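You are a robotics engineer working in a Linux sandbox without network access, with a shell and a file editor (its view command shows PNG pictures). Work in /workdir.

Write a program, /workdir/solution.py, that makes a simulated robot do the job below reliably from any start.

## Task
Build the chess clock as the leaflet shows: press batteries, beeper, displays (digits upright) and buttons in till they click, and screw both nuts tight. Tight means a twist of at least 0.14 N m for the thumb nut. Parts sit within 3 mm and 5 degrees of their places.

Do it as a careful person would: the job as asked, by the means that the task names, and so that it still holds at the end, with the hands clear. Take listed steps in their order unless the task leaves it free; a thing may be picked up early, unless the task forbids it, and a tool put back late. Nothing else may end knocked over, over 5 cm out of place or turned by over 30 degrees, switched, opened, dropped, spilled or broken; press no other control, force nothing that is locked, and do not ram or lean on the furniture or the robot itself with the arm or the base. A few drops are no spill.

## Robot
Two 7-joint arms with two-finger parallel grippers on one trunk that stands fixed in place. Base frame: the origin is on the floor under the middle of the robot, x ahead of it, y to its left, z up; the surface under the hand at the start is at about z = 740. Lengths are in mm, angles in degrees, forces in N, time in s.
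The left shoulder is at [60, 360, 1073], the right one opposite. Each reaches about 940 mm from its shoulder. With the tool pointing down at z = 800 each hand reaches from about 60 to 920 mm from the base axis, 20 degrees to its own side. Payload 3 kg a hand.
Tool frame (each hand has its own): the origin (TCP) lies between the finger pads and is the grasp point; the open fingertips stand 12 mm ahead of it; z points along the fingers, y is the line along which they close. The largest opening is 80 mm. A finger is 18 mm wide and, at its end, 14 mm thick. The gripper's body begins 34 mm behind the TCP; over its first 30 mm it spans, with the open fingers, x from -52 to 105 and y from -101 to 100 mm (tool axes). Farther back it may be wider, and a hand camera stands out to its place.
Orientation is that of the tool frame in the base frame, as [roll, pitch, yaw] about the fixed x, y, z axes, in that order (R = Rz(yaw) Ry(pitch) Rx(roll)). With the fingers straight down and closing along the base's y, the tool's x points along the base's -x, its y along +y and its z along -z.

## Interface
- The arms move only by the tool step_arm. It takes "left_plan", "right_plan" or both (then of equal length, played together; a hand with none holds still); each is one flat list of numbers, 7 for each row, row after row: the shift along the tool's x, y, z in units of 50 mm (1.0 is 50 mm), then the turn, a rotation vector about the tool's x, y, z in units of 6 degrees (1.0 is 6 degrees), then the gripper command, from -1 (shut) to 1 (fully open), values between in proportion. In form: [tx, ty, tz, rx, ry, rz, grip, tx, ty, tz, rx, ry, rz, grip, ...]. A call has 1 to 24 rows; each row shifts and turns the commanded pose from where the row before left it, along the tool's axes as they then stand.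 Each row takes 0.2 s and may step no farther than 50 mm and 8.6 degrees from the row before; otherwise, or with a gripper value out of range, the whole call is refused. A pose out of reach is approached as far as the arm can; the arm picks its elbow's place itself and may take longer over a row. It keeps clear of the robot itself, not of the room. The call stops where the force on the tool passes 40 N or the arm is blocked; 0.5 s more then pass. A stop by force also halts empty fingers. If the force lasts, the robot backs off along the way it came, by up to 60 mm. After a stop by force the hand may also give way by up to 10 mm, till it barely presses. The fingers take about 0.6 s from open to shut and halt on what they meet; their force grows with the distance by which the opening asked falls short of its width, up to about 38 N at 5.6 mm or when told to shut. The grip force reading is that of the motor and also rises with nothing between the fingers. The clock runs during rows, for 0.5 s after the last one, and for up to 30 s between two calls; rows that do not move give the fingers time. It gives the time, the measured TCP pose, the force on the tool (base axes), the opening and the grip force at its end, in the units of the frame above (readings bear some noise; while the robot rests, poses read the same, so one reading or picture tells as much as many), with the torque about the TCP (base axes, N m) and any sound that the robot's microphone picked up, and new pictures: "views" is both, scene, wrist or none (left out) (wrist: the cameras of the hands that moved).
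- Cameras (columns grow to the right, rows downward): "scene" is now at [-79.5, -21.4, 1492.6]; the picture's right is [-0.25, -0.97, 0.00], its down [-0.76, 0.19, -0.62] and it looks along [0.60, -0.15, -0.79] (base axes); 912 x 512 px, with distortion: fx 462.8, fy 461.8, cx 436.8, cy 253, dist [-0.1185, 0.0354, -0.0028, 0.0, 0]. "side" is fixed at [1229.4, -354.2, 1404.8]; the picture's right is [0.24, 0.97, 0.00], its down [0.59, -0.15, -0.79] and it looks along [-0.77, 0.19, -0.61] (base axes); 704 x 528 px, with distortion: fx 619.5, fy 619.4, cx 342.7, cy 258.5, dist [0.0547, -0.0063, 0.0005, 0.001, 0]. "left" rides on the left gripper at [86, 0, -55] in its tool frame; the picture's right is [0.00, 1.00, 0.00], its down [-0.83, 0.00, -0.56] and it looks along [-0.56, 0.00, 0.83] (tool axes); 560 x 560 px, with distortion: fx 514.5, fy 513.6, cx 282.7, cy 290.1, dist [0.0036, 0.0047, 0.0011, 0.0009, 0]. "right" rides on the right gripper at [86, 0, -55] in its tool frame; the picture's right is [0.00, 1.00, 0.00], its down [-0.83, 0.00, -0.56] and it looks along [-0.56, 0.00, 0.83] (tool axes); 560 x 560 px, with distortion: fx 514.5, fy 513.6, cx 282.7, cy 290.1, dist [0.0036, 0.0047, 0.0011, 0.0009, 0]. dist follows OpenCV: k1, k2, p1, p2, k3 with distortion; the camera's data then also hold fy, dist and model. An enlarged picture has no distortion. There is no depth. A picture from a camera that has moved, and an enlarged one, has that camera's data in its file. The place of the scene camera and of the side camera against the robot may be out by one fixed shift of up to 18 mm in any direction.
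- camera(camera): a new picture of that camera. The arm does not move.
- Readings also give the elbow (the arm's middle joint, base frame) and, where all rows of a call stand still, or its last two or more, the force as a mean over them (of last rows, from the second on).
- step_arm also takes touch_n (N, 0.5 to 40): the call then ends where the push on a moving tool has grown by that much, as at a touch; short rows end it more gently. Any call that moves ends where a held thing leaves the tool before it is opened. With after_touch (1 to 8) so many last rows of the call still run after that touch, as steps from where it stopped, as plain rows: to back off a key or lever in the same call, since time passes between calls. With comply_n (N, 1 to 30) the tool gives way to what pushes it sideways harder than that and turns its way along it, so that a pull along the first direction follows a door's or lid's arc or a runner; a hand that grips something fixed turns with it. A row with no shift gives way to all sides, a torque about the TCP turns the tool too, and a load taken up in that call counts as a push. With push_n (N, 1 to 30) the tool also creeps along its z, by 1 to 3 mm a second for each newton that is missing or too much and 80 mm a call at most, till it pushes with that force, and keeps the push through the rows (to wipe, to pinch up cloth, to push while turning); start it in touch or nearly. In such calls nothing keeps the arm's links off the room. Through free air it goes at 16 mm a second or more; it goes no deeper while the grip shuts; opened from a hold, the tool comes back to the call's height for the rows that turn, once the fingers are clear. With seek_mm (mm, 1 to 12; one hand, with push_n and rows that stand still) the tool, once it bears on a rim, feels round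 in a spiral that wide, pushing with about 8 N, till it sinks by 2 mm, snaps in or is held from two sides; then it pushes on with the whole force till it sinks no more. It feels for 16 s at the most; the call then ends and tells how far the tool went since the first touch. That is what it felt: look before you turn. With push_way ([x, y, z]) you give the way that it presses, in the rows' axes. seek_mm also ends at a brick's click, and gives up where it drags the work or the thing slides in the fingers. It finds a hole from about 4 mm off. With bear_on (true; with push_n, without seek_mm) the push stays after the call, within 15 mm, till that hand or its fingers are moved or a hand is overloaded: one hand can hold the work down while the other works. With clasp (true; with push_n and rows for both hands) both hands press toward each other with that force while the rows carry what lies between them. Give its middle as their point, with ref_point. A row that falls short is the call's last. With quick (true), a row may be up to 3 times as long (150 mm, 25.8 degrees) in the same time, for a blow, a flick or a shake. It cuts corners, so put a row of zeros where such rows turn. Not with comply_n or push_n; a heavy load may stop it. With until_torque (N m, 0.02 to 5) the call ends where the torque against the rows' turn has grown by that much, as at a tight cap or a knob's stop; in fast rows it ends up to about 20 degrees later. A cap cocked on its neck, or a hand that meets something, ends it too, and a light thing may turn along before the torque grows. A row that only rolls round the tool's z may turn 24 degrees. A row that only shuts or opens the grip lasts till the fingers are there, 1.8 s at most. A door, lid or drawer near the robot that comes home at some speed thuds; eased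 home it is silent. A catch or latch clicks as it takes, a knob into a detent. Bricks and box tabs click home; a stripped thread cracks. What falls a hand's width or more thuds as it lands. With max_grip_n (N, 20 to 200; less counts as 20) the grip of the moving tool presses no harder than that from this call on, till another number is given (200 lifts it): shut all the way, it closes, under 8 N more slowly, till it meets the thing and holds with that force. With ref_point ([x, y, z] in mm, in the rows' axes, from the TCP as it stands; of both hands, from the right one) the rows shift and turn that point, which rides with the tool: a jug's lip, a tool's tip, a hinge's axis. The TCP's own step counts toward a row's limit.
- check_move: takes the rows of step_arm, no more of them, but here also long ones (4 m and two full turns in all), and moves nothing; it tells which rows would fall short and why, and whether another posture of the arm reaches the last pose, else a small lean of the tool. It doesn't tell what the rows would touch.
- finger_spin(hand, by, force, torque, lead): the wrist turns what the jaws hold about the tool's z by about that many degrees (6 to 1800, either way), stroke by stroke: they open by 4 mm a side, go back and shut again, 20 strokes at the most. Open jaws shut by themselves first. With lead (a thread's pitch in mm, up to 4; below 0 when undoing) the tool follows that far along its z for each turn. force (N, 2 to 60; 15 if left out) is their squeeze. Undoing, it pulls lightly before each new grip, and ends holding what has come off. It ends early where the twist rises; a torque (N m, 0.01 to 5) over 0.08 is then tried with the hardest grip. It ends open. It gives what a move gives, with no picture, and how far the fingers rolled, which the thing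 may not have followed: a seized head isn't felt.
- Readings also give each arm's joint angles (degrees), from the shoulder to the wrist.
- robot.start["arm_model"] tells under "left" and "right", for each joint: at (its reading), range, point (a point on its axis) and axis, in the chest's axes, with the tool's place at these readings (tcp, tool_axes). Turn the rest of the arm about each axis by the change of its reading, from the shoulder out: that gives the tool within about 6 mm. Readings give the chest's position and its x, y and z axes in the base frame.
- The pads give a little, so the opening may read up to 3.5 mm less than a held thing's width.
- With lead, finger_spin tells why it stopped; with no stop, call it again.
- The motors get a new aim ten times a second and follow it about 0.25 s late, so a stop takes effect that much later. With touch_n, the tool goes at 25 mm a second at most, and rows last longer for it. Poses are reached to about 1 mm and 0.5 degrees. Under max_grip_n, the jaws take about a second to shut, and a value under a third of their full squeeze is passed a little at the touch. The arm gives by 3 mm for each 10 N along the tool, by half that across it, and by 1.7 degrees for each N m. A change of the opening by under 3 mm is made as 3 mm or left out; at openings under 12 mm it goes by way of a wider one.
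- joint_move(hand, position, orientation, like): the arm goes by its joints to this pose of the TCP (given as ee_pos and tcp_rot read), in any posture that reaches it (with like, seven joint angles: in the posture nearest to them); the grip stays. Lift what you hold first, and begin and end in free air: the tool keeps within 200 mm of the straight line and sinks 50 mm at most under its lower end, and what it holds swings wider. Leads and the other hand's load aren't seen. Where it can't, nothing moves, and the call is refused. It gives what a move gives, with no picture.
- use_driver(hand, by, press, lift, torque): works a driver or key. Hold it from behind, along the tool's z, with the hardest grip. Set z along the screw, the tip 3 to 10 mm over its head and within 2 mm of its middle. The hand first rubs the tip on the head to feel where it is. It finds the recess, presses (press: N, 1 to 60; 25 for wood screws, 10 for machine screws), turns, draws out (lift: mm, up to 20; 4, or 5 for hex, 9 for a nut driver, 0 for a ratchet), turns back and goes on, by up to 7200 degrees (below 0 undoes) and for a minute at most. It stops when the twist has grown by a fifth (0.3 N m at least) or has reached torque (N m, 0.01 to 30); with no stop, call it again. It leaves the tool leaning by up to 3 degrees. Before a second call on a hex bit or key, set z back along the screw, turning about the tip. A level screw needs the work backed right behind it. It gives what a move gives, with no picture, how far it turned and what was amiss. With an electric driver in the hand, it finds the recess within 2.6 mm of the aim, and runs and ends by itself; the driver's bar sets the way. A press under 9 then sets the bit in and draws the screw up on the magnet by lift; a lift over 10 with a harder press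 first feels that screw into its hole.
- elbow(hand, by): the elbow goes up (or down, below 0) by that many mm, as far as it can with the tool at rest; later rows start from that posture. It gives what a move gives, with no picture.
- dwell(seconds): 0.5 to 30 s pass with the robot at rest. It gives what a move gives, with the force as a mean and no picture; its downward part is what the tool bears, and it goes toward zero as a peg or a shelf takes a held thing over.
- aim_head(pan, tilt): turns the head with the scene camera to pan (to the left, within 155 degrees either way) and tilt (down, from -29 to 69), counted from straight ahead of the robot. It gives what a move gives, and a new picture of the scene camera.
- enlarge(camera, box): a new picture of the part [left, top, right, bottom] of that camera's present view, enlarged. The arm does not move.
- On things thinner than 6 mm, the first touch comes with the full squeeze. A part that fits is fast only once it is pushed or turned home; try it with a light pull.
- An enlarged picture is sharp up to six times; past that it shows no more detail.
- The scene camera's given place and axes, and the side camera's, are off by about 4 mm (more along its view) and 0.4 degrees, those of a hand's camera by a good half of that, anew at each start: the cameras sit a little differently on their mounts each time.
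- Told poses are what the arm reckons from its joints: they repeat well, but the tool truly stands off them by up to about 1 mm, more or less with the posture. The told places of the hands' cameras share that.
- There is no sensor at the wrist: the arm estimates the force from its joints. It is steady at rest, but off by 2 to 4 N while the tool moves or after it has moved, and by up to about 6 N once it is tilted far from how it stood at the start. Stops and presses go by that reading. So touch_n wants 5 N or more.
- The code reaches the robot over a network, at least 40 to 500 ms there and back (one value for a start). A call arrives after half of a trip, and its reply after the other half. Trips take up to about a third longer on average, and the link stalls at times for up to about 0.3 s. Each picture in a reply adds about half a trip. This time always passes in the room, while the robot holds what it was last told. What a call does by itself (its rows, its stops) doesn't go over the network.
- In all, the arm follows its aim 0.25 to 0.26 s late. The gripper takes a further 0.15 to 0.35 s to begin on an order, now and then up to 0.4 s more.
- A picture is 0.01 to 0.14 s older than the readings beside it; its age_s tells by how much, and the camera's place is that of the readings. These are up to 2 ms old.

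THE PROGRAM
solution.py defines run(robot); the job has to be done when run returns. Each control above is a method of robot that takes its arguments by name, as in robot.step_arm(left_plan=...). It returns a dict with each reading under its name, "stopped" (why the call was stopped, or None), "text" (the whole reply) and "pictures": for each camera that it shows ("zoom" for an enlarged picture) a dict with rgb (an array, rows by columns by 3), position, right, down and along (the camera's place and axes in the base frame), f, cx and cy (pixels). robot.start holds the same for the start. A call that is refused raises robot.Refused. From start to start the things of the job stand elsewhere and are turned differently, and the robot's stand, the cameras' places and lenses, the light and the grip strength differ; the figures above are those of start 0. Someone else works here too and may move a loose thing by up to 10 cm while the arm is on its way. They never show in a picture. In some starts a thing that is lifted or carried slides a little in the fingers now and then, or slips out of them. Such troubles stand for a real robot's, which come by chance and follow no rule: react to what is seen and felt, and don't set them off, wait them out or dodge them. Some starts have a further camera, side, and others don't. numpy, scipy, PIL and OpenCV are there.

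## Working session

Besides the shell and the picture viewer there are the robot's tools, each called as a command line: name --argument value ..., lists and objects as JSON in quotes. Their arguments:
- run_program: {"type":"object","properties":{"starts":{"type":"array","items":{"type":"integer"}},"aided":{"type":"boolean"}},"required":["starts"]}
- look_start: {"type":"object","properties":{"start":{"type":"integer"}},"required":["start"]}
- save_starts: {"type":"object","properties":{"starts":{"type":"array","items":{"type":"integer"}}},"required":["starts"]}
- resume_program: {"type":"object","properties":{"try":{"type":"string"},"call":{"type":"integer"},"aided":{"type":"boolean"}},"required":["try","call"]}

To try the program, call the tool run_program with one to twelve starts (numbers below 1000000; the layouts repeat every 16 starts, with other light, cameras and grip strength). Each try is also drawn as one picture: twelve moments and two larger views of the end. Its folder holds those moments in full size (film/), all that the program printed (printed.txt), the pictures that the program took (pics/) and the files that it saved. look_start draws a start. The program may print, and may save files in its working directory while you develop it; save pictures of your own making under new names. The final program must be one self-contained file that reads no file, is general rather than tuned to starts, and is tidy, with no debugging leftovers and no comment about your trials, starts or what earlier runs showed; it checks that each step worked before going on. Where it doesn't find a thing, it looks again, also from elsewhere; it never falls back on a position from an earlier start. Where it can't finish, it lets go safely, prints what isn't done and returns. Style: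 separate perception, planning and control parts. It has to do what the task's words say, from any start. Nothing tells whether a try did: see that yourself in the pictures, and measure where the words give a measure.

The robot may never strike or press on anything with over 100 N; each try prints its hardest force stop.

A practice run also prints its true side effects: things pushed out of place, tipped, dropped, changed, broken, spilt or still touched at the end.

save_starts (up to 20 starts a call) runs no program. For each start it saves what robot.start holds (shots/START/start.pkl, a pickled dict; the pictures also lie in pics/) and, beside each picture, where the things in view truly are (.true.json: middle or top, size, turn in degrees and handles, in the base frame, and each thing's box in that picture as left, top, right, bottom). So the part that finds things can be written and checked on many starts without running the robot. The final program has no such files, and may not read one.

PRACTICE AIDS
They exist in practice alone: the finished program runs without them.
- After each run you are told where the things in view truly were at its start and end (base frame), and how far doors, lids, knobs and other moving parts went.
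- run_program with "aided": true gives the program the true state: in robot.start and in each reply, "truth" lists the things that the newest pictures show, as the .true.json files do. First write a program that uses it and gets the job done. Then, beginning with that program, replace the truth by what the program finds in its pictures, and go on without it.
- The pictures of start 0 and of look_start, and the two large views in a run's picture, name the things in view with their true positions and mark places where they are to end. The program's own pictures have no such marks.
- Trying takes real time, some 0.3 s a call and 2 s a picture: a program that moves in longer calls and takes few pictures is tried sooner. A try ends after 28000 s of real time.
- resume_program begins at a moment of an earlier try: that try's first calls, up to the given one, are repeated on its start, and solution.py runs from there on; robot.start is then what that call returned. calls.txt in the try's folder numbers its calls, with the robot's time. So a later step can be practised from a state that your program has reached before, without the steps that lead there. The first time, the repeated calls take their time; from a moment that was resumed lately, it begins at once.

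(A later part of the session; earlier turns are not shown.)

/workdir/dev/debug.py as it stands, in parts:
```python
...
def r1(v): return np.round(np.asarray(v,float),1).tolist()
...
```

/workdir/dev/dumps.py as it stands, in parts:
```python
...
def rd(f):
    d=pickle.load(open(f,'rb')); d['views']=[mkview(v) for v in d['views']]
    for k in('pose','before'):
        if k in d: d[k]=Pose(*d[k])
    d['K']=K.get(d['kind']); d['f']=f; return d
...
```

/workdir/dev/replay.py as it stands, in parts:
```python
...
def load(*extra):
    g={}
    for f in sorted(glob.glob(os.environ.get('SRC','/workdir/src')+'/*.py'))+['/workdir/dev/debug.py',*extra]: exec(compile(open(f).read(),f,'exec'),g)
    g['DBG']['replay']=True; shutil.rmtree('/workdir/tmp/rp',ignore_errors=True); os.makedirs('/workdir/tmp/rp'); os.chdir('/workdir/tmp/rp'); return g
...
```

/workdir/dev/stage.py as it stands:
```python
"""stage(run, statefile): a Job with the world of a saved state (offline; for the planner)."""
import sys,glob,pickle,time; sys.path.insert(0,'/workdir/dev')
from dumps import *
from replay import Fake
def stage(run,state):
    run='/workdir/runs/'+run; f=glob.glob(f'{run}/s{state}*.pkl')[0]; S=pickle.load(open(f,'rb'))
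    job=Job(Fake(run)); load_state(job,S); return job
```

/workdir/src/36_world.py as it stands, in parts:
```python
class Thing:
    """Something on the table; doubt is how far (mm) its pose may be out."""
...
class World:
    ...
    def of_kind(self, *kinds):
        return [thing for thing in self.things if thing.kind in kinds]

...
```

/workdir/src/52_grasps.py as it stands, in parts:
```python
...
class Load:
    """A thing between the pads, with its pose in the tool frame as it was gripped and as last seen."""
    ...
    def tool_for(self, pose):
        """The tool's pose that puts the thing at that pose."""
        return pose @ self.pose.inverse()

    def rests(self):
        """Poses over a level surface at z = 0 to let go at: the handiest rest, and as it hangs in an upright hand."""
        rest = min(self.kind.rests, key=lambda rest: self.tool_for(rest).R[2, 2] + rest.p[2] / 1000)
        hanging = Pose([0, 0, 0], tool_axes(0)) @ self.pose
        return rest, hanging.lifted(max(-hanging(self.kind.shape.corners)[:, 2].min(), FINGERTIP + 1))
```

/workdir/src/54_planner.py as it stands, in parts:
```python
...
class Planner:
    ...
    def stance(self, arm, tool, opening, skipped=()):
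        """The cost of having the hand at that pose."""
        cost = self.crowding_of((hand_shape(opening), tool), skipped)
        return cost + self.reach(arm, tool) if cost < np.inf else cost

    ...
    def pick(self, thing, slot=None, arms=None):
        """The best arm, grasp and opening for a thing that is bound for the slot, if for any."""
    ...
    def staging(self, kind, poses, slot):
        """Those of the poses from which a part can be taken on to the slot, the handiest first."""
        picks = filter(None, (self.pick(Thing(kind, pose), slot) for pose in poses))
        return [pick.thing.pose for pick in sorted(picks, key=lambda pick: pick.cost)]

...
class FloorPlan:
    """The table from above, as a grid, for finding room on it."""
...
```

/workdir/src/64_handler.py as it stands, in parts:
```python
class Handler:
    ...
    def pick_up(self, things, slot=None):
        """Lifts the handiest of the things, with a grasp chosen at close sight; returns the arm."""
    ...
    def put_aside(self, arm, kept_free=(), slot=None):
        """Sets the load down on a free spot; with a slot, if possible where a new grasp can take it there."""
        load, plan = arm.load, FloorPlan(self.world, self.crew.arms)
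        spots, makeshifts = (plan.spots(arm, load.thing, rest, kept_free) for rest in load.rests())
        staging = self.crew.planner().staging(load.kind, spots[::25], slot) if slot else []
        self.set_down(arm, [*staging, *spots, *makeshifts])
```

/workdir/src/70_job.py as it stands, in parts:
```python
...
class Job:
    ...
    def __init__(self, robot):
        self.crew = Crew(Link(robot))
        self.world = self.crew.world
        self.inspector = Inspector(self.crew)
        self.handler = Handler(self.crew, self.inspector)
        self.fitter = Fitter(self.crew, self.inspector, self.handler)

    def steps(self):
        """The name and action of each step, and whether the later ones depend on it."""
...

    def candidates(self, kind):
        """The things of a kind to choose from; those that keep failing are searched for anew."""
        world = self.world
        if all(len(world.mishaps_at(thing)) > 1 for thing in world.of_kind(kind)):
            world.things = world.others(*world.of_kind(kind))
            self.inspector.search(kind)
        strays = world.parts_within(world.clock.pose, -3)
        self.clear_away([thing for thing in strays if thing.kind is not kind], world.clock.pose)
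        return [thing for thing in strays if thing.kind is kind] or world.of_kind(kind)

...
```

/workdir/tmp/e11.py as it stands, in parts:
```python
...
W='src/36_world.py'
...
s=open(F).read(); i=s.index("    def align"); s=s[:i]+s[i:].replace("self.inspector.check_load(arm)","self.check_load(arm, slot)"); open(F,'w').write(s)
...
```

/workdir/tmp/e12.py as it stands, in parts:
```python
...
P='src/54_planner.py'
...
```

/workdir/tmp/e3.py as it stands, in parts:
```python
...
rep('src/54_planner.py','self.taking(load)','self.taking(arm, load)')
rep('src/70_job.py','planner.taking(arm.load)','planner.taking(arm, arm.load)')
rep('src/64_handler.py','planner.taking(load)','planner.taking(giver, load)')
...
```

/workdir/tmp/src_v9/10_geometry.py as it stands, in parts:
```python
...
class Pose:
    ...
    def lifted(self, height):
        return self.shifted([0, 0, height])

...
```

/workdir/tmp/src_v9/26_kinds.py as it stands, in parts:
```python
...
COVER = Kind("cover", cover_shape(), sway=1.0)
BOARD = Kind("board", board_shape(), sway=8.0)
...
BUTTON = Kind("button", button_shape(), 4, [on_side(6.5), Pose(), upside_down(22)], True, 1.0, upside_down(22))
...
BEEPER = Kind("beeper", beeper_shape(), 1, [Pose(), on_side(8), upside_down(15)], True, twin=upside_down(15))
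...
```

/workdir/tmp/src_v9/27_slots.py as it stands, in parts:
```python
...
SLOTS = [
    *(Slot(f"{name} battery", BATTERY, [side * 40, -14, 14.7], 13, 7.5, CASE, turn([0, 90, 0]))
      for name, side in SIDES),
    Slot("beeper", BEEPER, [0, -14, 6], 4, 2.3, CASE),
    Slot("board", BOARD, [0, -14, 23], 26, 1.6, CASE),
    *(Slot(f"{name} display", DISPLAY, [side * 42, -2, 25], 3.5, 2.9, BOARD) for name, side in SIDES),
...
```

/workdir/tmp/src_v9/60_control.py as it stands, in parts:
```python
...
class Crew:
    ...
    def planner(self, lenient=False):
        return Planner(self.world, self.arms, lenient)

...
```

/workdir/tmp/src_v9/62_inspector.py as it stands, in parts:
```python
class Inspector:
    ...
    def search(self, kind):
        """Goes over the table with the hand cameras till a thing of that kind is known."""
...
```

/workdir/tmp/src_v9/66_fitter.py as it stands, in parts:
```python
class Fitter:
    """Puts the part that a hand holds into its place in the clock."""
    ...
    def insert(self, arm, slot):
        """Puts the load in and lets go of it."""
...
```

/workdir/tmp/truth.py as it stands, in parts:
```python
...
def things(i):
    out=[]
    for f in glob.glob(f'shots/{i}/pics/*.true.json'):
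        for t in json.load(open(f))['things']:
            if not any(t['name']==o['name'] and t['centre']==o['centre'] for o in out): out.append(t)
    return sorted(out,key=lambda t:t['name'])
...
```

```bash
cd /workdir; python - <<'E'
import sys; sys.path.insert(0,'dev'); from ed import *
p='src/70_job.py'
rep(p,'''        self.fitter = Fitter(self.crew, self.inspector, self.handler)
''','''        self.fitter = Fitter(self.crew, self.inspector, self.handler)
        self.missed = set()                 # the kinds for which a search has failed
''')
rep(p,'''    def candidates(self, kind):''','''    def look_for(self, kind):
        """Searches the table for a kind; at the first failure it takes the loose cover off what may lie under it."""
        try:
            self.inspector.search(kind)
        except Setback:
            for cover in () if kind in self.missed else self.world.of_kind(COVER):
                self.handler.put_aside(self.handler.pick_up([cover]), [cover.outline])
            self.missed.add(kind)
            raise

    def candidates(self, kind):''')
rep(p,'''            self.inspector.search(kind)
        strays''','''            self.look_for(kind)
        strays''')
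E
cat > tmp/pa.py <<'E'
import sys; sys.path.insert(0,'/workdir/dev')
from stage import *
for run,n,f in [('050_start128',218,'h'),('050_start138',288,'h'),('050_start139',583,'h'),('050_start138',205,'h')]:
    sts=[s for s in sorted(glob.glob(f'/workdir/runs/{run}/s[0-9]*.pkl')) if int(s.split('/')[-1][1:5])<=n]
    job=stage(run,sts[-1].split('/')[-1][1:5]); W=job.world
    D=rd(f'/workdir/runs/{run}/d{n:04d}_h.pkl'); k=D['K']; t=W.of_kind(k)[0]; W.things.remove(t)
    arm=job.crew.arms[1]; arm.load=load=Load(t,D['pose'],{BOARD:16,BEEPER:16,BUTTON:13}[k])
    plan=FloorPlan(W,job.crew.arms); P=job.crew.planner(); t0=time.time()
    S=[plan.spots(arm,t,rest) for rest in load.rests()]
    for spots in S:
        p=next((p for p in spots if P.stance(arm, load.tool_for(p).lifted(3), load.width + 6) < 25),None)
        print(run,k.name,len(spots),p,p and load.tool_for(p),'%.1f'%(time.time()-t0))
    slot=next(s for s in SLOTS if s.kind is k); st=P.staging(k,S[0][::25],slot); print(' staging',[(r1(p.p[:2]),round(P.pick(Thing(k,p),slot).cost)) for p in st[:16:3]],'%.1f'%(time.time()-t0))
cover=W.of_kind(COVER)[0]
E
python tmp/pa.py
```

```text
050_start128 board 400 None None 0.1
050_start128 board 400 at [469.9  11.8 743.4], turned 0.5, tilted 5.2 at [470.   20.  754.5], turned 90.0, tilted 180.0 0.1
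 staging [([700.0, -540.0], 3), ([660.0, -560.0], 3), ([720.0, -500.0], 3), ([800.0, -430.0], 3), ([520.0, 0.0], 3), ([490.0, -10.0], 3)] 0.5
050_start138 beeper 400 None None 0.0
050_start138 beeper 400 at [510.  103.8 745. ], turned 90.0, tilted 38.3 at [510.  110.  757.6], turned 90.0, tilted 180.0 0.0
 staging [([540.0, -20.0], 5), ([500.0, -80.0], 5), ([520.0, 20.0], 5), ([500.0, 10.0], 6), ([500.0, 30.0], 6), ([510.0, 100.0], 6)] 18.7
050_start139 button 400 None None 0.1
050_start139 button 400 at [680.1 -42.8 759.2], turned 90.0, tilted 130.1 at [680.  -50.  762.7], turned 90.0, tilted 180.0 0.1
 staging [([570.0, 130.0], 13), ([490.0, 140.0], 13), ([510.0, 100.0], 13), ([450.0, 170.0], 14), ([700.0, -10.0], 18), ([700.0, 0.0], 26)] 12.2
050_start138 beeper 400 at [510. 110. 748.], turned -90.0, tilted 90.0 at [509.8 102.5 753.9], turned -180.0, tilted 180.0 0.0
050_start138 beeper 400 at [502.5 100.2 748. ], turned 180.0, tilted 90.0 at [510.  100.  753.9], turned -90.0, tilted 180.0 0.0
 staging [([510.0, 110.0], 10), ([520.0, 40.0], 10), ([540.0, -30.0], 10), ([520.0, 30.0], 10), ([530.0, 0.0], 13), ([530.0, 30.0], 17)] 18.9
```

```bash
cd /workdir; sed -i 's/spots\[::25\]/spots[::40]/' src/64_handler.py; dev/mk.sh dev/debug.py tmp/first.py tmp/stress.py; python -c "import ast;ast.parse(open('solution.py').read())"
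```

```text
(no output)
```

run_program --starts '[128,134,138,139,140,141,142,143,144,145,146,147]' --aided true

```text
start 128: the program ran to its end; ended at 2321 s after 1255 calls; force stops 0; side effects: none; picture: runs/051_start128/film.png
truly, at the start (base frame, mm): clock case middle [690.0, -85.0, 764.0], turned 90.0 degrees; circuit board middle [441.0, 133.0, 755.0], turned 103.0 degrees; rocker bar middle [522.0, -280.0, 760.0], turned -90.0 degrees; clock cover middle [676.0, -288.0, 754.0], turned -74.0 degrees; white plunger middle [454.0, -529.0, 758.0], turned -108.0 degrees; black plunger middle [568.0, -211.0, 758.0], turned 171.0 degrees; battery middle [553.0, -32.0, 747.0], turned 137.0 degrees; battery middle [554.0, -147.0, 747.0], turned -3.0 degrees; beeper middle [495.0, -6.0, 747.0], turned 149.0 degrees; clock display middle [470.0, 251.0, 757.0], turned 166.0 degrees; clock display middle [586.0, 266.0, 758.0], turned 41.0 degrees; push button middle [511.0, -112.0, 746.0], turned -17.0 degrees; push button middle [397.0, -384.0, 746.0], turned -87.0 degrees; push button middle [443.0, -345.0, 754.0], turned -89.0 degrees; push button middle [613.0, -414.0, 746.0], turned 67.0 degrees; thumb nut middle [419.0, -121.0, 747.0], turned 83.0 degrees
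truly, at the end (base frame, mm): clock case middle [690.0, -87.0, 764.0], turned 88.0 degrees; circuit board middle [705.0, -87.0, 770.0], turned 88.0 degrees; rocker bar middle [657.0, -86.0, 770.0], turned -91.0 degrees; clock cover middle [690.0, -87.0, 780.0], turned 88.0 degrees; white plunger middle [655.0, -136.0, 793.0], turned 151.0 degrees; black plunger middle [658.0, -36.0, 794.0], turned 175.0 degrees; battery middle [706.0, -48.0, 755.0], turned -92.0 degrees; battery middle [703.0, -127.0, 755.0], turned 88.0 degrees; beeper middle [704.0, -88.0, 753.0], turned 147.0 degrees; clock display middle [692.0, -129.0, 773.0], turned 88.0 degrees; clock display middle [694.0, -45.0, 773.0], turned 88.0 degrees; push button middle [722.0, -127.0, 777.0], turned -3.0 degrees; push button middle [724.0, -49.0, 777.0], turned 163.0 degrees; push button middle [722.0, -101.0, 777.0], turned -104.0 degrees; push button middle [723.0, -75.0, 777.0], turned -62.0 degrees; thumb nut middle [725.0, -15.0, 788.0], turned 57.0 degrees
The chess clock is built.

start 134: the program ran to its end; ended at 2752 s after 1289 calls; force stops 0; side effects: none; picture: runs/051_start134/film.png
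truly, at the start (base frame, mm): clock case middle [518.0, -144.0, 764.0], turned -76.0 degrees; circuit board middle [703.0, -155.0, 747.0], turned 83.0 degrees; rocker bar middle [539.0, -336.0, 760.0], turned -89.0 degrees; clock cover middle [649.0, -347.0, 754.0], turned -89.0 degrees; white plunger middle [478.0, -449.0, 766.0], turned -143.0 degrees; black plunger middle [500.0, -619.0, 758.0], turned 124.0 degrees; battery middle [665.0, -16.0, 747.0], turned 89.0 degrees; battery middle [402.0, -111.0, 747.0], turned -24.0 degrees; beeper middle [475.0, 115.0, 755.0], turned -39.0 degrees; clock display middle [407.0, -36.0, 747.0], turned 72.0 degrees; clock display middle [650.0, 180.0, 755.0], turned 36.0 degrees; push button middle [740.0, -338.0, 746.0], turned 143.0 degrees; push button middle [625.0, -167.0, 746.0], turned 57.0 degrees; push button middle [415.0, -189.0, 746.0], turned 172.0 degrees; push button middle [639.0, -492.0, 746.0], turned 179.0 degrees; thumb nut middle [501.0, -350.0, 755.0], turned 68.0 degrees
truly, at the end (base frame, mm): clock case middle [514.0, -147.0, 764.0], turned -77.0 degrees; circuit board middle [500.0, -150.0, 770.0], turned -77.0 degrees; rocker bar middle [547.0, -139.0, 770.0], turned -78.0 degrees; clock cover middle [514.0, -146.0, 780.0], turned -78.0 degrees; white plunger middle [536.0, -91.0, 794.0], turned -122.0 degrees; black plunger middle [558.0, -187.0, 793.0], turned 167.0 degrees; battery middle [509.0, -189.0, 755.0], turned 102.0 degrees; battery middle [491.0, -111.0, 755.0], turned -78.0 degrees; beeper middle [500.0, -150.0, 753.0], turned -34.0 degrees; clock display middle [502.0, -107.0, 773.0], turned -77.0 degrees; clock display middle [521.0, -188.0, 773.0], turned -77.0 degrees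; push button middle [491.0, -192.0, 777.0], turned -134.0 degrees; push button middle [479.0, -141.0, 777.0], turned 9.0 degrees; push button middle [473.0, -116.0, 777.0], turned -167.0 degrees; push button middle [485.0, -167.0, 777.0], turned -27.0 degrees; thumb nut middle [467.0, -82.0, 788.0], turned 82.0 degrees
The chess clock is built.

start 138: the program ran to its end; ended at 2340 s after 1048 calls; force stops 0; side effects: none; picture: runs/051_start138/film.png
truly, at the start (base frame, mm): clock case middle [660.0, -30.0, 764.0], turned -90.0 degrees; circuit board middle [789.0, 167.0, 752.0], turned 78.0 degrees; rocker bar middle [609.0, -219.0, 760.0], turned -91.0 degrees; clock cover middle [802.0, -305.0, 754.0], turned -106.0 degrees; white plunger middle [569.0, -235.0, 766.0], turned -15.0 degrees; black plunger middle [618.0, -482.0, 758.0], turned -115.0 degrees; battery middle [613.0, 137.0, 754.0], turned -96.0 degrees; battery middle [653.0, 143.0, 755.0], turned 76.0 degrees; beeper middle [756.0, 344.0, 755.0], turned 22.0 degrees; clock display middle [509.0, 187.0, 747.0], turned -106.0 degrees; clock display middle [761.0, -64.0, 747.0], turned 167.0 degrees; push button middle [573.0, 97.0, 746.0], turned -101.0 degrees; push button middle [628.0, -324.0, 754.0], turned 89.0 degrees; push button middle [737.0, -168.0, 746.0], turned -58.0 degrees; push button middle [699.0, -149.0, 746.0], turned 120.0 degrees; thumb nut middle [561.0, -96.0, 747.0], turned -134.0 degrees
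truly, at the end (base frame, mm): clock case middle [658.0, -35.0, 764.0], turned -90.0 degrees; circuit board middle [644.0, -35.0, 770.0], turned -90.0 degrees; rocker bar middle [692.0, -35.0, 770.0], turned -90.0 degrees; clock cover middle [658.0, -36.0, 780.0], turned -90.0 degrees; white plunger middle [692.0, 14.0, 794.0], turned 0.0 degrees; black plunger middle [693.0, -86.0, 793.0], turned -70.0 degrees; battery middle [644.0, -75.0, 755.0], turned -90.0 degrees; clock display middle [655.0, 7.0, 773.0], turned -90.0 degrees; clock display middle [656.0, -77.0, 773.0], turned -89.0 degrees; push button middle [625.0, 3.0, 777.0], turned 0.0 degrees; push button middle [626.0, -75.0, 777.0], turned 104.0 degrees; push button middle [626.0, -49.0, 777.0], turned -41.0 degrees; push button middle [625.0, -23.0, 777.0], turned -134.0 degrees; thumb nut middle [626.0, -108.0, 788.0], turned -120.0 degrees; thumb nut middle [626.0, 38.0, 788.0], turned 127.0 degrees; parts board middle [670.0, 246.0, 748.0], turned -97.0 degrees
The chess clock is built.

start 139: the program ran to its end; ended at 1485 s after 764 calls; force stops 0; side effects: clock beeper on the floor; picture: runs/051_start139/film.png
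truly, at the start (base frame, mm): clock case middle [553.0, -17.0, 764.0], turned 177.0 degrees; circuit board middle [728.0, 108.0, 747.0], turned -110.0 degrees; rocker bar middle [572.0, -180.0, 760.0], turned -90.0 degrees; clock cover middle [705.0, -201.0, 754.0], turned -95.0 degrees; white plunger middle [651.0, -331.0, 758.0], turned 138.0 degrees; black plunger middle [802.0, -254.0, 758.0], turned 166.0 degrees; battery middle [617.0, 401.0, 755.0], turned -25.0 degrees; battery middle [528.0, 307.0, 755.0], turned -14.0 degrees; beeper middle [597.0, 102.0, 747.0], turned -93.0 degrees; clock display middle [753.0, 279.0, 751.0], turned 139.0 degrees; clock display middle [519.0, 171.0, 752.0], turned -124.0 degrees; push button middle [529.0, 104.0, 746.0], turned -177.0 degrees; push button middle [440.0, -223.0, 746.0], turned 153.0 degrees; push button middle [533.0, -438.0, 746.0], turned 171.0 degrees; push button middle [436.0, -160.0, 746.0], turned -89.0 degrees; thumb nut middle [622.0, -334.0, 750.0], turned -91.0 degrees
truly, at the end (base frame, mm): clock case middle [553.0, -17.0, 764.0], turned 177.0 degrees; circuit board middle [728.0, 108.0, 747.0], turned -110.0 degrees; rocker bar middle [572.0, -180.0, 760.0], turned -90.0 degrees; clock cover middle [759.0, -419.0, 754.0], turned -90.0 degrees; white plunger middle [651.0, -331.0, 758.0], turned 138.0 degrees; black plunger middle [802.0, -254.0, 758.0], turned 166.0 degrees; battery middle [514.0, -1.0, 755.0], turned 176.0 degrees; battery middle [593.0, -6.0, 755.0], turned -3.0 degrees; beeper middle [243.0, 754.0, 7.0], turned 44.0 degrees; clock display middle [753.0, 279.0, 751.0], turned 139.0 degrees; clock display middle [517.0, 168.0, 751.0], turned -125.0 degrees; push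 button middle [516.0, 43.0, 746.0], turned -100.0 degrees; push button middle [440.0, -223.0, 746.0], turned 153.0 degrees; push button middle [533.0, -438.0, 746.0], turned 171.0 degrees; push button middle [436.0, -160.0, 746.0], turned -89.0 degrees; thumb nut middle [622.0, -334.0, 750.0], turned -91.0 degrees
Not done: put the beeper in; put the board in; put the left display in; put the right display in; put the button 1 in; put the button 2 in; put the button 3 in;

start 140: the program ran to its end; ended at 2060 s after 1096 calls; force stops 0; side effects: none; picture: runs/051_start140/film.png
truly, at the start (base frame, mm): clock case middle [656.0, 73.0, 764.0], turned 1.0 degrees; circuit board middle [759.0, 212.0, 759.0], turned -141.0 degrees; rocker bar middle [622.0, -180.0, 760.0], turned -90.0 degrees; clock cover middle [774.0, -167.0, 754.0], turned -172.0 degrees; white plunger middle [734.0, -282.0, 758.0], turned 66.0 degrees; black plunger middle [552.0, -52.0, 758.0], turned -75.0 degrees; battery middle [494.0, 319.0, 747.0], turned 157.0 degrees; battery middle [697.0, -47.0, 747.0], turned -12.0 degrees; beeper middle [515.0, 97.0, 747.0], turned -55.0 degrees; clock display middle [502.0, 183.0, 747.0], turned 122.0 degrees; clock display middle [645.0, 402.0, 747.0], turned -94.0 degrees; push button middle [814.0, 73.0, 746.0], turned 152.0 degrees; push button middle [763.0, -26.0, 746.0], turned 102.0 degrees; push button middle [532.0, -175.0, 754.0], turned -97.0 degrees; push button middle [633.0, -466.0, 746.0], turned -150.0 degrees; thumb nut middle [526.0, -434.0, 747.0], turned 122.0 degrees
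truly, at the end (base frame, mm): clock case middle [655.0, 68.0, 764.0], turned 0.0 degrees; circuit board middle [655.0, 55.0, 770.0], turned 0.0 degrees; rocker bar middle [655.0, 102.0, 770.0], turned -179.0 degrees; clock cover middle [655.0, 68.0, 780.0], turned 0.0 degrees; white plunger middle [606.0, 103.0, 794.0], turned 111.0 degrees; black plunger middle [706.0, 102.0, 793.0], turned -45.0 degrees; battery middle [695.0, 54.0, 755.0], turned 180.0 degrees; battery middle [615.0, 54.0, 755.0], turned 180.0 degrees; beeper middle [655.0, 54.0, 753.0], turned 20.0 degrees; clock display middle [697.0, 67.0, 773.0], turned 0.0 degrees; clock display middle [613.0, 67.0, 773.0], turned 0.0 degrees; push button middle [668.0, 37.0, 777.0], turned 43.0 degrees; push button middle [616.0, 37.0, 777.0], turned -92.0 degrees; push button middle [694.0, 37.0, 777.0], turned -57.0 degrees; push button middle [642.0, 37.0, 777.0], turned -46.0 degrees; thumb nut middle [728.0, 36.0, 788.0], turned 96.0 degrees
The chess clock is built.

start 141: the program ran to its end; ended at 1237 s after 649 calls; force stops 0; side effects: clock cell on the floor; picture: runs/051_start141/film.png
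truly, at the start (base frame, mm): clock case middle [633.0, 39.0, 764.0], turned -91.0 degrees; circuit board middle [671.0, 226.0, 762.0], turned 85.0 degrees; rocker bar middle [566.0, -158.0, 760.0], turned -88.0 degrees; clock cover middle [704.0, -198.0, 754.0], turned -97.0 degrees; white plunger middle [787.0, -369.0, 758.0], turned 93.0 degrees; black plunger middle [560.0, -394.0, 758.0], turned 17.0 degrees; battery middle [516.0, 447.0, 747.0], turned 17.0 degrees; battery middle [491.0, 196.0, 755.0], turned 161.0 degrees; beeper middle [435.0, 227.0, 747.0], turned 69.0 degrees; clock display middle [521.0, 64.0, 747.0], turned 103.0 degrees; clock display middle [460.0, 106.0, 747.0], turned -90.0 degrees; push button middle [754.0, 77.0, 746.0], turned -82.0 degrees; push button middle [468.0, 17.0, 746.0], turned -54.0 degrees; push button middle [591.0, -249.0, 754.0], turned -102.0 degrees; push button middle [528.0, -124.0, 754.0], turned -60.0 degrees; thumb nut middle [425.0, -372.0, 747.0], turned -2.0 degrees
truly, at the end (base frame, mm): clock case middle [633.0, 39.0, 764.0], turned -91.0 degrees; circuit board middle [671.0, 226.0, 762.0], turned 85.0 degrees; rocker bar middle [566.0, -158.0, 760.0], turned -88.0 degrees; clock cover middle [660.0, -479.0, 754.0], turned -90.0 degrees; white plunger middle [787.0, -369.0, 758.0], turned 93.0 degrees; black plunger middle [560.0, -394.0, 758.0], turned 17.0 degrees; battery middle [620.0, 79.0, 755.0], turned -91.0 degrees; battery middle [-697.0, 766.0, 7.0], turned 66.0 degrees; beeper middle [435.0, 227.0, 747.0], turned 69.0 degrees; clock display middle [521.0, 64.0, 747.0], turned 103.0 degrees; clock display middle [460.0, 106.0, 747.0], turned -90.0 degrees; push button middle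 [754.0, 77.0, 746.0], turned -82.0 degrees; push button middle [468.0, 17.0, 746.0], turned -54.0 degrees; push button middle [591.0, -249.0, 754.0], turned -102.0 degrees; push button middle [528.0, -124.0, 754.0], turned -60.0 degrees; thumb nut middle [425.0, -372.0, 747.0], turned -2.0 degrees
Not done: put the right battery in; put the beeper in; put the board in; put the left display in; put the right display in; put the button 1 in; put the button

start 142: the program ran to its end; ended at 1888 s after 932 calls; force stops 0; side effects: none; picture: runs/051_start142/film.png
truly, at the start (base frame, mm): clock case middle [635.0, 65.0, 764.0], turned 11.0 degrees; circuit board middle [778.0, 283.0, 752.0], turned -90.0 degrees; rocker bar middle [622.0, -180.0, 760.0], turned -90.0 degrees; clock cover middle [850.0, -320.0, 754.0], turned -26.0 degrees; white plunger middle [522.0, -186.0, 766.0], turned -169.0 degrees; black plunger middle [523.0, -350.0, 766.0], turned 7.0 degrees; battery middle [497.0, 176.0, 747.0], turned -136.0 degrees; battery middle [609.0, 395.0, 755.0], turned 170.0 degrees; beeper middle [563.0, -51.0, 747.0], turned -42.0 degrees; clock display middle [498.0, 258.0, 747.0], turned -130.0 degrees; clock display middle [600.0, 222.0, 755.0], turned -6.0 degrees; push button middle [783.0, -88.0, 746.0], turned 10.0 degrees; push button middle [513.0, -17.0, 746.0], turned -111.0 degrees; push button middle [517.0, -64.0, 746.0], turned 178.0 degrees; push button middle [537.0, -112.0, 754.0], turned -69.0 degrees; thumb nut middle [775.0, -196.0, 747.0], turned -120.0 degrees
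truly, at the end (base frame, mm): clock case middle [621.0, 110.0, 764.0], turned 9.0 degrees; circuit board middle [623.0, 95.0, 770.0], turned 9.0 degrees; rocker bar middle [622.0, -180.0, 760.0], turned -90.0 degrees; clock cover middle [850.0, -320.0, 754.0], turned -26.0 degrees; white plunger middle [522.0, -186.0, 766.0], turned -169.0 degrees; black plunger middle [523.0, -350.0, 766.0], turned 7.0 degrees; battery middle [583.0, 90.0, 755.0], turned 9.0 degrees; battery middle [662.0, 102.0, 755.0], turned -171.0 degrees; beeper middle [623.0, 96.0, 753.0], turned -93.0 degrees; clock display middle [580.0, 101.0, 773.0], turned 9.0 degrees; clock display middle [663.0, 114.0, 773.0], turned 9.0 degrees; push button middle [613.0, 75.0, 777.0], turned -24.0 degrees; push button middle [587.0, 71.0, 777.0], turned 104.0 degrees; push button middle [639.0, 79.0, 777.0], turned -124.0 degrees; push button middle [588.0, 137.0, 753.0], turned 9.0 degrees; thumb nut middle [775.0, -196.0, 747.0], turned -120.0 degrees
Not done: put the button 4 in; put the rocker bar in; put the cover in; put the left nut in; tighten the left nut; put the right nut in; tighten the right nut;

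start 143: the program ran to its end; ended at 1853 s after 861 calls; force stops 0; side effects: none; picture: runs/051_start143/film.png
truly, at the start (base frame, mm): clock case middle [671.0, 12.0, 764.0], turned -178.0 degrees; circuit board middle [719.0, 171.0, 759.0], turned -59.0 degrees; rocker bar middle [586.0, -163.0, 760.0], turned -91.0 degrees; clock cover middle [724.0, -242.0, 754.0], turned -90.0 degrees; white plunger middle [458.0, -210.0, 758.0], turned 103.0 degrees; black plunger middle [563.0, -431.0, 758.0], turned -92.0 degrees; battery middle [454.0, 116.0, 747.0], turned -116.0 degrees; battery middle [526.0, 38.0, 747.0], turned -136.0 degrees; beeper middle [559.0, 329.0, 755.0], turned 164.0 degrees; clock display middle [522.0, 249.0, 755.0], turned -91.0 degrees; clock display middle [581.0, 414.0, 747.0], turned -19.0 degrees; push button middle [462.0, 242.0, 746.0], turned -125.0 degrees; push button middle [553.0, -111.0, 754.0], turned -19.0 degrees; push button middle [736.0, -399.0, 746.0], turned -2.0 degrees; push button middle [450.0, -36.0, 746.0], turned 74.0 degrees; thumb nut middle [662.0, -119.0, 747.0], turned 177.0 degrees
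truly, at the end (base frame, mm): clock case middle [640.0, 4.0, 764.0], turned -180.0 degrees; circuit board middle [639.0, 19.0, 770.0], turned -180.0 degrees; rocker bar middle [640.0, -14.0, 770.0], turned -179.0 degrees; clock cover middle [724.0, -242.0, 754.0], turned -90.0 degrees; white plunger middle [458.0, -210.0, 758.0], turned 103.0 degrees; black plunger middle [563.0, -431.0, 758.0], turned -92.0 degrees; battery middle [600.0, 18.0, 755.0], turned 1.0 degrees; battery middle [680.0, 18.0, 755.0], turned 1.0 degrees; beeper middle [640.0, 18.0, 753.0], turned -61.0 degrees; clock display middle [597.0, 6.0, 773.0], turned -180.0 degrees; clock display middle [681.0, 7.0, 773.0], turned -180.0 degrees; push button middle [626.0, 36.0, 777.0], turned 46.0 degrees; push button middle [600.0, 36.0, 777.0], turned -43.0 degrees; push button middle [678.0, 37.0, 777.0], turned -88.0 degrees; push button middle [652.0, 37.0, 777.0], turned 133.0 degrees; thumb nut middle [662.0, -119.0, 747.0], turned 177.0 degrees
Not done: put the rocker bar in; put the cover in; put the left nut in; tighten the left nut; put the right nut in; tighten the right nut; put the white plunger

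start 144: the program ran to its end; ended at 6828 s after 1794 calls; force stops 0; side effects: none; picture: runs/051_start144/film.png
truly, at the start (base frame, mm): clock case middle [690.0, -85.0, 764.0], turned 90.0 degrees; circuit board middle [441.0, 133.0, 755.0], turned 103.0 degrees; rocker bar middle [522.0, -280.0, 760.0], turned -90.0 degrees; clock cover middle [676.0, -288.0, 754.0], turned -74.0 degrees; white plunger middle [454.0, -529.0, 758.0], turned -108.0 degrees; black plunger middle [568.0, -211.0, 758.0], turned 171.0 degrees; battery middle [553.0, -32.0, 747.0], turned 137.0 degrees; battery middle [554.0, -147.0, 747.0], turned -3.0 degrees; beeper middle [495.0, -6.0, 747.0], turned 149.0 degrees; clock display middle [470.0, 251.0, 757.0], turned 166.0 degrees; clock display middle [586.0, 266.0, 758.0], turned 41.0 degrees; push button middle [511.0, -112.0, 746.0], turned -17.0 degrees; push button middle [397.0, -384.0, 746.0], turned -87.0 degrees; push button middle [443.0, -345.0, 754.0], turned -89.0 degrees; push button middle [613.0, -414.0, 746.0], turned 67.0 degrees; thumb nut middle [419.0, -121.0, 747.0], turned 83.0 degrees
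truly, at the end (base frame, mm): clock case middle [686.0, -81.0, 764.0], turned 96.0 degrees; circuit board middle [700.0, -80.0, 770.0], turned 96.0 degrees; rocker bar middle [653.0, -85.0, 770.0], turned -84.0 degrees; clock cover middle [686.0, -81.0, 780.0], turned 96.0 degrees; white plunger middle [658.0, -135.0, 794.0], turned -57.0 degrees; black plunger middle [647.0, -35.0, 793.0], turned -168.0 degrees; battery middle [704.0, -120.0, 755.0], turned 96.0 degrees; battery middle [695.0, -40.0, 755.0], turned 96.0 degrees; beeper middle [700.0, -80.0, 753.0], turned 155.0 degrees; clock display middle [693.0, -123.0, 773.0], turned 96.0 degrees; clock display middle [684.0, -40.0, 773.0], turned 96.0 degrees; push button middle [722.0, -117.0, 777.0], turned -174.0 degrees; push button middle [714.0, -40.0, 777.0], turned 63.0 degrees; push button middle [717.0, -66.0, 777.0], turned 59.0 degrees; push button middle [720.0, -91.0, 777.0], turned -116.0 degrees; thumb nut middle [710.0, -5.0, 788.0], turned 141.0 degrees
Not done: tighten the right nut.

start 145: the program ran to its end; ended at 2185 s after 994 calls; force stops 0; side effects: none; picture: runs/051_start145/film.png
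truly, at the start (base frame, mm): clock case middle [532.0, -36.0, 764.0], turned -176.0 degrees; circuit board middle [637.0, 248.0, 764.0], turned -94.0 degrees; rocker bar middle [522.0, -230.0, 760.0], turned -90.0 degrees; clock cover middle [725.0, -368.0, 754.0], turned -12.0 degrees; white plunger middle [598.0, -189.0, 758.0], turned -109.0 degrees; black plunger middle [429.0, -455.0, 758.0], turned -79.0 degrees; battery middle [601.0, 67.0, 747.0], turned 17.0 degrees; battery middle [406.0, -5.0, 747.0], turned 121.0 degrees; beeper middle [574.0, 185.0, 755.0], turned -108.0 degrees; clock display middle [531.0, 265.0, 760.0], turned -55.0 degrees; clock display middle [667.0, -79.0, 747.0], turned -112.0 degrees; push button middle [532.0, -459.0, 746.0], turned -120.0 degrees; push button middle [526.0, 64.0, 746.0], turned -156.0 degrees; push button middle [485.0, -456.0, 746.0], turned 55.0 degrees; push button middle [408.0, -505.0, 746.0], turned 171.0 degrees; thumb nut middle [604.0, -484.0, 747.0], turned -163.0 degrees
truly, at the end (base frame, mm): clock case middle [531.0, -40.0, 764.0], turned -175.0 degrees; circuit board middle [529.0, -26.0, 770.0], turned -175.0 degrees; rocker bar middle [534.0, -73.0, 770.0], turned -175.0 degrees; clock cover middle [531.0, -40.0, 780.0], turned -175.0 degrees; white plunger middle [583.0, -68.0, 794.0], turned -89.0 degrees; black plunger middle [484.0, -77.0, 793.0], turned -28.0 degrees; battery middle [569.0, -22.0, 755.0], turned -175.0 degrees; battery middle [490.0, -29.0, 755.0], turned -174.0 degrees; beeper middle [529.0, -26.0, 753.0], turned 92.0 degrees; clock display middle [572.0, -34.0, 773.0], turned -175.0 degrees; clock display middle [489.0, -42.0, 773.0], turned -175.0 degrees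; push button middle [567.0, -4.0, 777.0], turned -84.0 degrees; push button middle [515.0, -9.0, 777.0], turned -179.0 degrees; push button middle [541.0, -7.0, 777.0], turned -40.0 degrees; push button middle [489.0, -12.0, 777.0], turned -130.0 degrees; thumb nut middle [600.0, -1.0, 788.0], turned -165.0 degrees
The chess clock is built.

start 146: the program ran to its end; ended at 2329 s after 1153 calls; force stops 0; side effects: none; picture: runs/051_start146/film.png
truly, at the start (base frame, mm): clock case middle [790.0, -53.0, 764.0], turned -90.0 degrees; circuit board middle [846.0, 225.0, 753.0], turned -174.0 degrees; rocker bar middle [672.0, -280.0, 760.0], turned -90.0 degrees; clock cover middle [838.0, -383.0, 754.0], turned 37.0 degrees; white plunger middle [603.0, -532.0, 758.0], turned -100.0 degrees; black plunger middle [836.0, -246.0, 758.0], turned -58.0 degrees; battery middle [677.0, 29.0, 747.0], turned -177.0 degrees; battery middle [562.0, 32.0, 747.0], turned 160.0 degrees; beeper middle [697.0, -19.0, 747.0], turned -23.0 degrees; clock display middle [583.0, -85.0, 747.0], turned 78.0 degrees; clock display middle [694.0, -152.0, 747.0], turned 40.0 degrees; push button middle [532.0, -428.0, 746.0], turned 120.0 degrees; push button middle [616.0, -162.0, 746.0], turned -18.0 degrees; push button middle [627.0, -239.0, 754.0], turned -147.0 degrees; push button middle [754.0, -221.0, 746.0], turned 133.0 degrees; thumb nut middle [645.0, -36.0, 747.0], turned 122.0 degrees
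truly, at the end (base frame, mm): clock case middle [611.0, -30.0, 764.0], turned -90.0 degrees; circuit board middle [597.0, -31.0, 770.0], turned -91.0 degrees; rocker bar middle [672.0, -280.0, 760.0], turned -90.0 degrees; clock cover middle [838.0, -383.0, 754.0], turned 37.0 degrees; white plunger middle [603.0, -532.0, 758.0], turned -100.0 degrees; black plunger middle [836.0, -246.0, 758.0], turned -58.0 degrees; battery middle [597.0, 10.0, 755.0], turned 90.0 degrees; battery middle [597.0, -70.0, 755.0], turned -90.0 degrees; beeper middle [597.0, -30.0, 753.0], turned -69.0 degrees; clock display middle [610.0, 11.0, 773.0], turned -91.0 degrees; clock display middle [608.0, -73.0, 773.0], turned -91.0 degrees; push button middle [579.0, -43.0, 777.0], turned 5.0 degrees; push button middle [636.0, -49.0, 753.0], turned 19.0 degrees; push button middle [579.0, -17.0, 777.0], turned -109.0 degrees; push button middle [580.0, 9.0, 777.0], turned -17.0 degrees; thumb nut middle [551.0, 321.0, 747.0], turned 122.0 degrees
Not done: put the button 4 in; put the rocker bar in; put the cover in; put the left nut in; tighten the left nut; put the right nut in; tighten the right nut;

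start 147: the program ran to its end; ended at 2348 s after 1238 calls; force stops 0; side effects: none; picture: runs/051_start147/film.png
truly, at the start (base frame, mm): clock case middle [746.0, -32.0, 764.0], turned -89.0 degrees; circuit board middle [648.0, 426.0, 756.0], turned -82.0 degrees; rocker bar middle [622.0, -180.0, 760.0], turned -90.0 degrees; clock cover middle [752.0, -234.0, 754.0], turned 108.0 degrees; white plunger middle [476.0, -236.0, 758.0], turned 15.0 degrees; black plunger middle [648.0, -370.0, 766.0], turned -95.0 degrees; battery middle [563.0, 125.0, 747.0], turned -77.0 degrees; battery middle [667.0, 108.0, 747.0], turned -19.0 degrees; beeper middle [506.0, -59.0, 747.0], turned -112.0 degrees; clock display middle [509.0, 386.0, 755.0], turned -18.0 degrees; clock display middle [729.0, 222.0, 752.0], turned 147.0 degrees; push button middle [728.0, 112.0, 746.0], turned 170.0 degrees; push button middle [588.0, 20.0, 746.0], turned -117.0 degrees; push button middle [484.0, 74.0, 746.0], turned 125.0 degrees; push button middle [835.0, -86.0, 746.0], turned -35.0 degrees; thumb nut middle [586.0, -22.0, 747.0], turned 154.0 degrees
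truly, at the end (base frame, mm): clock case middle [622.0, -15.0, 764.0], turned 179.0 degrees; circuit board middle [622.0, -1.0, 770.0], turned 179.0 degrees; rocker bar middle [622.0, -48.0, 770.0], turned 179.0 degrees; clock cover middle [622.0, -14.0, 780.0], turned 179.0 degrees; white plunger middle [671.0, -49.0, 794.0], turned 29.0 degrees; black plunger middle [571.0, -48.0, 793.0], turned -50.0 degrees; battery middle [662.0, -2.0, 755.0], turned -1.0 degrees; battery middle [582.0, 0.0, 755.0], turned -1.0 degrees; beeper middle [622.0, -1.0, 753.0], turned -45.0 degrees; clock display middle [580.0, -12.0, 773.0], turned 179.0 degrees; clock display middle [664.0, -14.0, 773.0], turned 179.0 degrees; push button middle [609.0, 17.0, 777.0], turned 45.0 degrees; push button middle [635.0, 17.0, 777.0], turned -56.0 degrees; push button middle [661.0, 17.0, 777.0], turned -30.0 degrees; push button middle [583.0, 18.0, 777.0], turned 65.0 degrees; thumb nut middle [549.0, 18.0, 788.0], turned 179.0 degrees
The chess clock is built.
```

```bash
cd /workdir; for s in 139 141 142 143 144 146; do echo "## $s"; grep -E "DROP|SB |SLID|BAD|DOWN|SEARCH|Error|thud" runs/051_start$s/notes.txt | cut -c1-110 | awk '{k=$0; sub(/^\[[0-9]*\]/,"",k); if(k!=p) print; p=k}' | head -34; done; grep -c DROP runs/051_*/notes.txt
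```

```text
## 139
[73]  DROP battery [563.6, 179.1, 52.2] clock frame [2.1, -198.4]
[73]  SB the left arm was stopped: forced drop: the held thing left the tool
[132]  DROP battery [542.0, 139.0, 52.3] clock frame [21.2, -156.7]
[132]  SB the left arm was stopped: forced drop: the held thing left the tool
[192]  DROP beeper [566.6, 65.1, 80.6] clock frame [-8.1, -84.7]
[192]  SB the left arm was stopped: forced drop: the held thing left the tool
[221]  DROP beeper [579.0, 79.1, 70.9] clock frame [-19.4, -99.4]
[221]  SB the left arm was stopped: forced drop: the held thing left the tool
[222]    ! dwell thud, thud, thud, thud 
[231]  SEARCH beeper
[274]  SB no beeper is to be seen
[297]  DOWN cover right at [ 760. -420.  740.], turned -90.0, tilted 0.0
[307]  SEARCH beeper
[348]  SB no beeper is to be seen
[358]  SEARCH beeper
[401]  SB no beeper is to be seen
[411]  SEARCH beeper
[452]  SB no beeper is to be seen
[462]  SEARCH beeper
[503]  SB no beeper is to be seen
[513]  SEARCH beeper
[554]  SB no beeper is to be seen
[564]  SEARCH beeper
[609]  SB no beeper is to be seen
[619]  SEARCH beeper
[660]  SB no beeper is to be seen
[670]  SEARCH beeper
[711]  SB no beeper is to be seen
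[721]  SEARCH beeper
[762]  SB no beeper is to be seen
## 141
[72]  DROP battery [518.7, 410.6, 48.9] clock frame [-370.7, -120.4]
[72]  SB the left arm was stopped: forced drop: the held thing left the tool
[134]  DROP battery [556.9, -1.7, 95.9] clock frame [40.2, -74.0]
[134]  SB the left arm was stopped: forced drop: the held thing left the tool
[162]  SB the left arm was stopped: stopped in row 4 (left hand): the held thing left the tool; the commanded 
[196]  DOWN battery left at [510.  450.  747.2], turned 90.0, tilted 90.0
[213]  DROP battery [523.5, 317.5, 49.7] clock frame [-277.6, -114.8]
[213]  SB the left arm was stopped: forced drop: the held thing left the tool
[214]    ! dwell thud 
[223]  SEARCH battery
[258]  SB no battery is to be seen
[281]  DOWN cover right at [ 660. -480.  740.], turned -90.0, tilted 0.0
[291]  SEARCH battery
[326]  SB no battery is to be seen
[336]  SEARCH battery
[373]  SB no battery is to be seen
[383]  SEARCH battery
[418]  SB no battery is to be seen
[428]  SEARCH battery
[463]  SB no battery is to be seen
[473]  SEARCH battery
[508]  SB no battery is to be seen
[518]  SEARCH battery
[553]  SB no battery is to be seen
[563]  SEARCH battery
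[602]  SB no battery is to be seen
[612]  SEARCH battery
[647]  SB no battery is to be seen
## 142
[72]  DROP battery [505.3, 173.2, 73.1] clock frame [-106.4, 130.8]
[72]  SB the left arm was stopped: forced drop: the held thing left the tool
[241]  DROP display [509.0, 255.0, 57.0] clock frame [-88.3, 208.7]
[241]  SB the left arm was stopped: forced drop: the held thing left the tool
[270]  DROP display [545.3, 196.5, 70.8] clock frame [-63.3, 144.5]
[270]  SB the left arm was stopped: forced drop: the held thing left the tool
[332]  DROP display [667.6, 132.8, 82.1] clock frame [43.9, 58.0]
[332]  SB the left arm was stopped: forced drop: the held thing left the tool
[365]  DOWN display left at [600. 470. 740.], turned -90.0, tilted 0.0
[382]  DROP display [631.1, 313.5, 57.0] clock frame [42.2, 242.8]
[382]  SB the left arm was stopped: forced drop: the held thing left the tool
[492]  SB the right arm was stopped: stopped in row 4 (right hand): the held thing left the tool; the commande
[670]  DOWN button right at [500. 180. 740.], turned 90.0, tilted 0.0
[690]  DROP button [597.0, 97.6, 89.3] clock frame [-32.4, 38.0]
[690]  SB the left arm was stopped: forced drop: the held thing left the tool
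[707]  SB there is no room for the fingers round the button
[739]  SEARCH button
[756]  SB there is no room for the fingers round the button
[805]  SEARCH button
[820]  SB there is no room for the fingers round the button
[869]  SEARCH button
[886]  SB the right arm fell short of its aim
[908]  SB there is no room for the fingers round the button
## 143
[92]  SB the battery is not where it was
[151]  DROP beeper [662.1, 101.9, 80.4] clock frame [7.0, -91.7]
[151]  SB the left arm was stopped: forced drop: the held thing left the tool
[295]  DROP display [566.1, 169.7, 58.9] clock frame [100.7, -163.2]
[295]  SB the left arm was stopped: forced drop: the held thing left the tool
[322]  DROP display [600.4, 108.7, 82.0] clock frame [69.1, -101.1]
[322]  SB the left arm was stopped: forced drop: the held thing left the tool
[357]  DOWN display left at [480.  70. 740.], turned -60.0, tilted 0.0
[630]  DROP rocker bar [695.2, -22.6, 130.7] clock frame [-20.1, 34.0]
[630]  SB the right arm was stopped: forced drop: the held thing left the tool
[649]  SB there is no room for the fingers round the rocker bar
## 144
[271]  DROP button [526.5, -88.8, 57.2] clock frame [-2.6, 163.2]
[271]  SB the left arm was stopped: forced drop: the held thing left the tool
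[385]  DOWN button left at [ 590. -150.  740.], turned 90.0, tilted 0.0
[436]  DROP button [559.2, -115.9, 69.6] clock frame [-30.7, 131.8]
[436]  SB the right arm was stopped: forced drop: the held thing left the tool
[472]  DROP button [544.6, -96.5, 51.3] clock frame [-11.4, 146.4]
[472]  SB the left arm was stopped: forced drop: the held thing left the tool
[505]  DROP button [568.2, -55.8, 82.5] clock frame [29.3, 123.2]
[505]  SB the left arm was stopped: forced drop: the held thing left the tool
[601]  DOWN button right at [490.  -30.  746.5], turned -90.0, tilted 90.0
[677]  held rocker bar [-0.4, 0.0, 6.4, -0.1, -10.0, 0.2] sup0.91 SLID
[749]  DROP nut [608.3, -390.7, 52.4] clock frame [-304.6, 82.1]
[749]  SB the right arm was stopped: forced drop: the held thing left the tool
[782]  DROP nut [721.6, -159.8, 85.6] clock frame [-73.6, -31.8]
[782]  SB the right arm was stopped: forced drop: the held thing left the tool
[921]  DROP nut [618.1, -25.3, 85.1] clock frame [63.3, 75.4]
[921]  SB the right arm was stopped: forced drop: the held thing left the tool
[981]  SB the right arm was stopped: the grip shut on nothing
[1051]  SB the right nut does not come down
[1104]  SB the left arm was stopped: the grip shut on nothing
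[1175]  SB the right nut does not come down
[1219]  SB the left arm was stopped: the grip shut on nothing
[1290]  SB the right nut does not come down
## 146
[51]  DOWN display right at [550. 150. 740.], turned -90.0, tilted 0.0
[74]  DOWN display right at [ 760. -300.  740.], turned 90.0, tilted 0.0
[96]  SB the left arm was stopped: stopped in row 6 (left hand): the held thing left the tool; the commanded p
[132]  DOWN battery right at [ 550.  -540.   747.2], turned -90.0, tilted 90.0
[158]  DOWN nut left at [550. 320. 740.], turned 90.0, tilted 0.0
[182]  DOWN beeper left at [550. 380. 740.], turned 90.0, tilted 0.0
[207]  DOWN case right at [610. -30. 740.], turned -90.2, tilted 0.0
[516]  DROP button [612.6, -146.0, 75.9] clock frame [116.9, 4.3]
[516]  SB the right arm was stopped: forced drop: the held thing left the tool
[548]  DROP button [620.8, -58.3, 124.4] clock frame [29.2, 10.6]
[548]  SB the right arm was stopped: forced drop: the held thing left the tool
[568]  SB there is no room for the fingers round the button
[611]  SB the button is not where it was
[747]  DROP button [698.4, -171.2, 73.2] clock frame [142.1, 89.7]
[747]  SB the right arm was stopped: forced drop: the held thing left the tool
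[810]  SEARCH button
[838]  SB there is no room for the fingers round the button
[850]  SEARCH button
[877]  SB there is no room for the fingers round the button
[893]  SB the button is not where it was
[923]  SEARCH button
[940]  SB there is no room for the fingers round the button
[952]  SEARCH button
[967]  SB there is no room for the fingers round the button
[979]  SEARCH button
[1004]  DROP button [605.3, -64.5, 91.0] clock frame [35.2, -3.3]
[1004]  SB the left arm was stopped: forced drop: the held thing left the tool
[1016]  SEARCH button
[1031]  SB there is no room for the fingers round the button
[1043]  SEARCH button
[1058]  SB there is no room for the fingers round the button
[1070]  SEARCH button
[1091]  SB the left arm fell short of its aim
[1103]  SEARCH button
runs/051_start128/notes.txt:7
runs/051_start134/notes.txt:13
runs/051_start138/notes.txt:5
runs/051_start139/notes.txt:4
runs/051_start140/notes.txt:4
runs/051_start141/notes.txt:3
runs/051_start142/notes.txt:6
runs/051_start143/notes.txt:4
runs/051_start144/notes.txt:7
runs/051_start145/notes.txt:5
runs/051_start146/notes.txt:4
runs/051_start147/notes.txt:9
```

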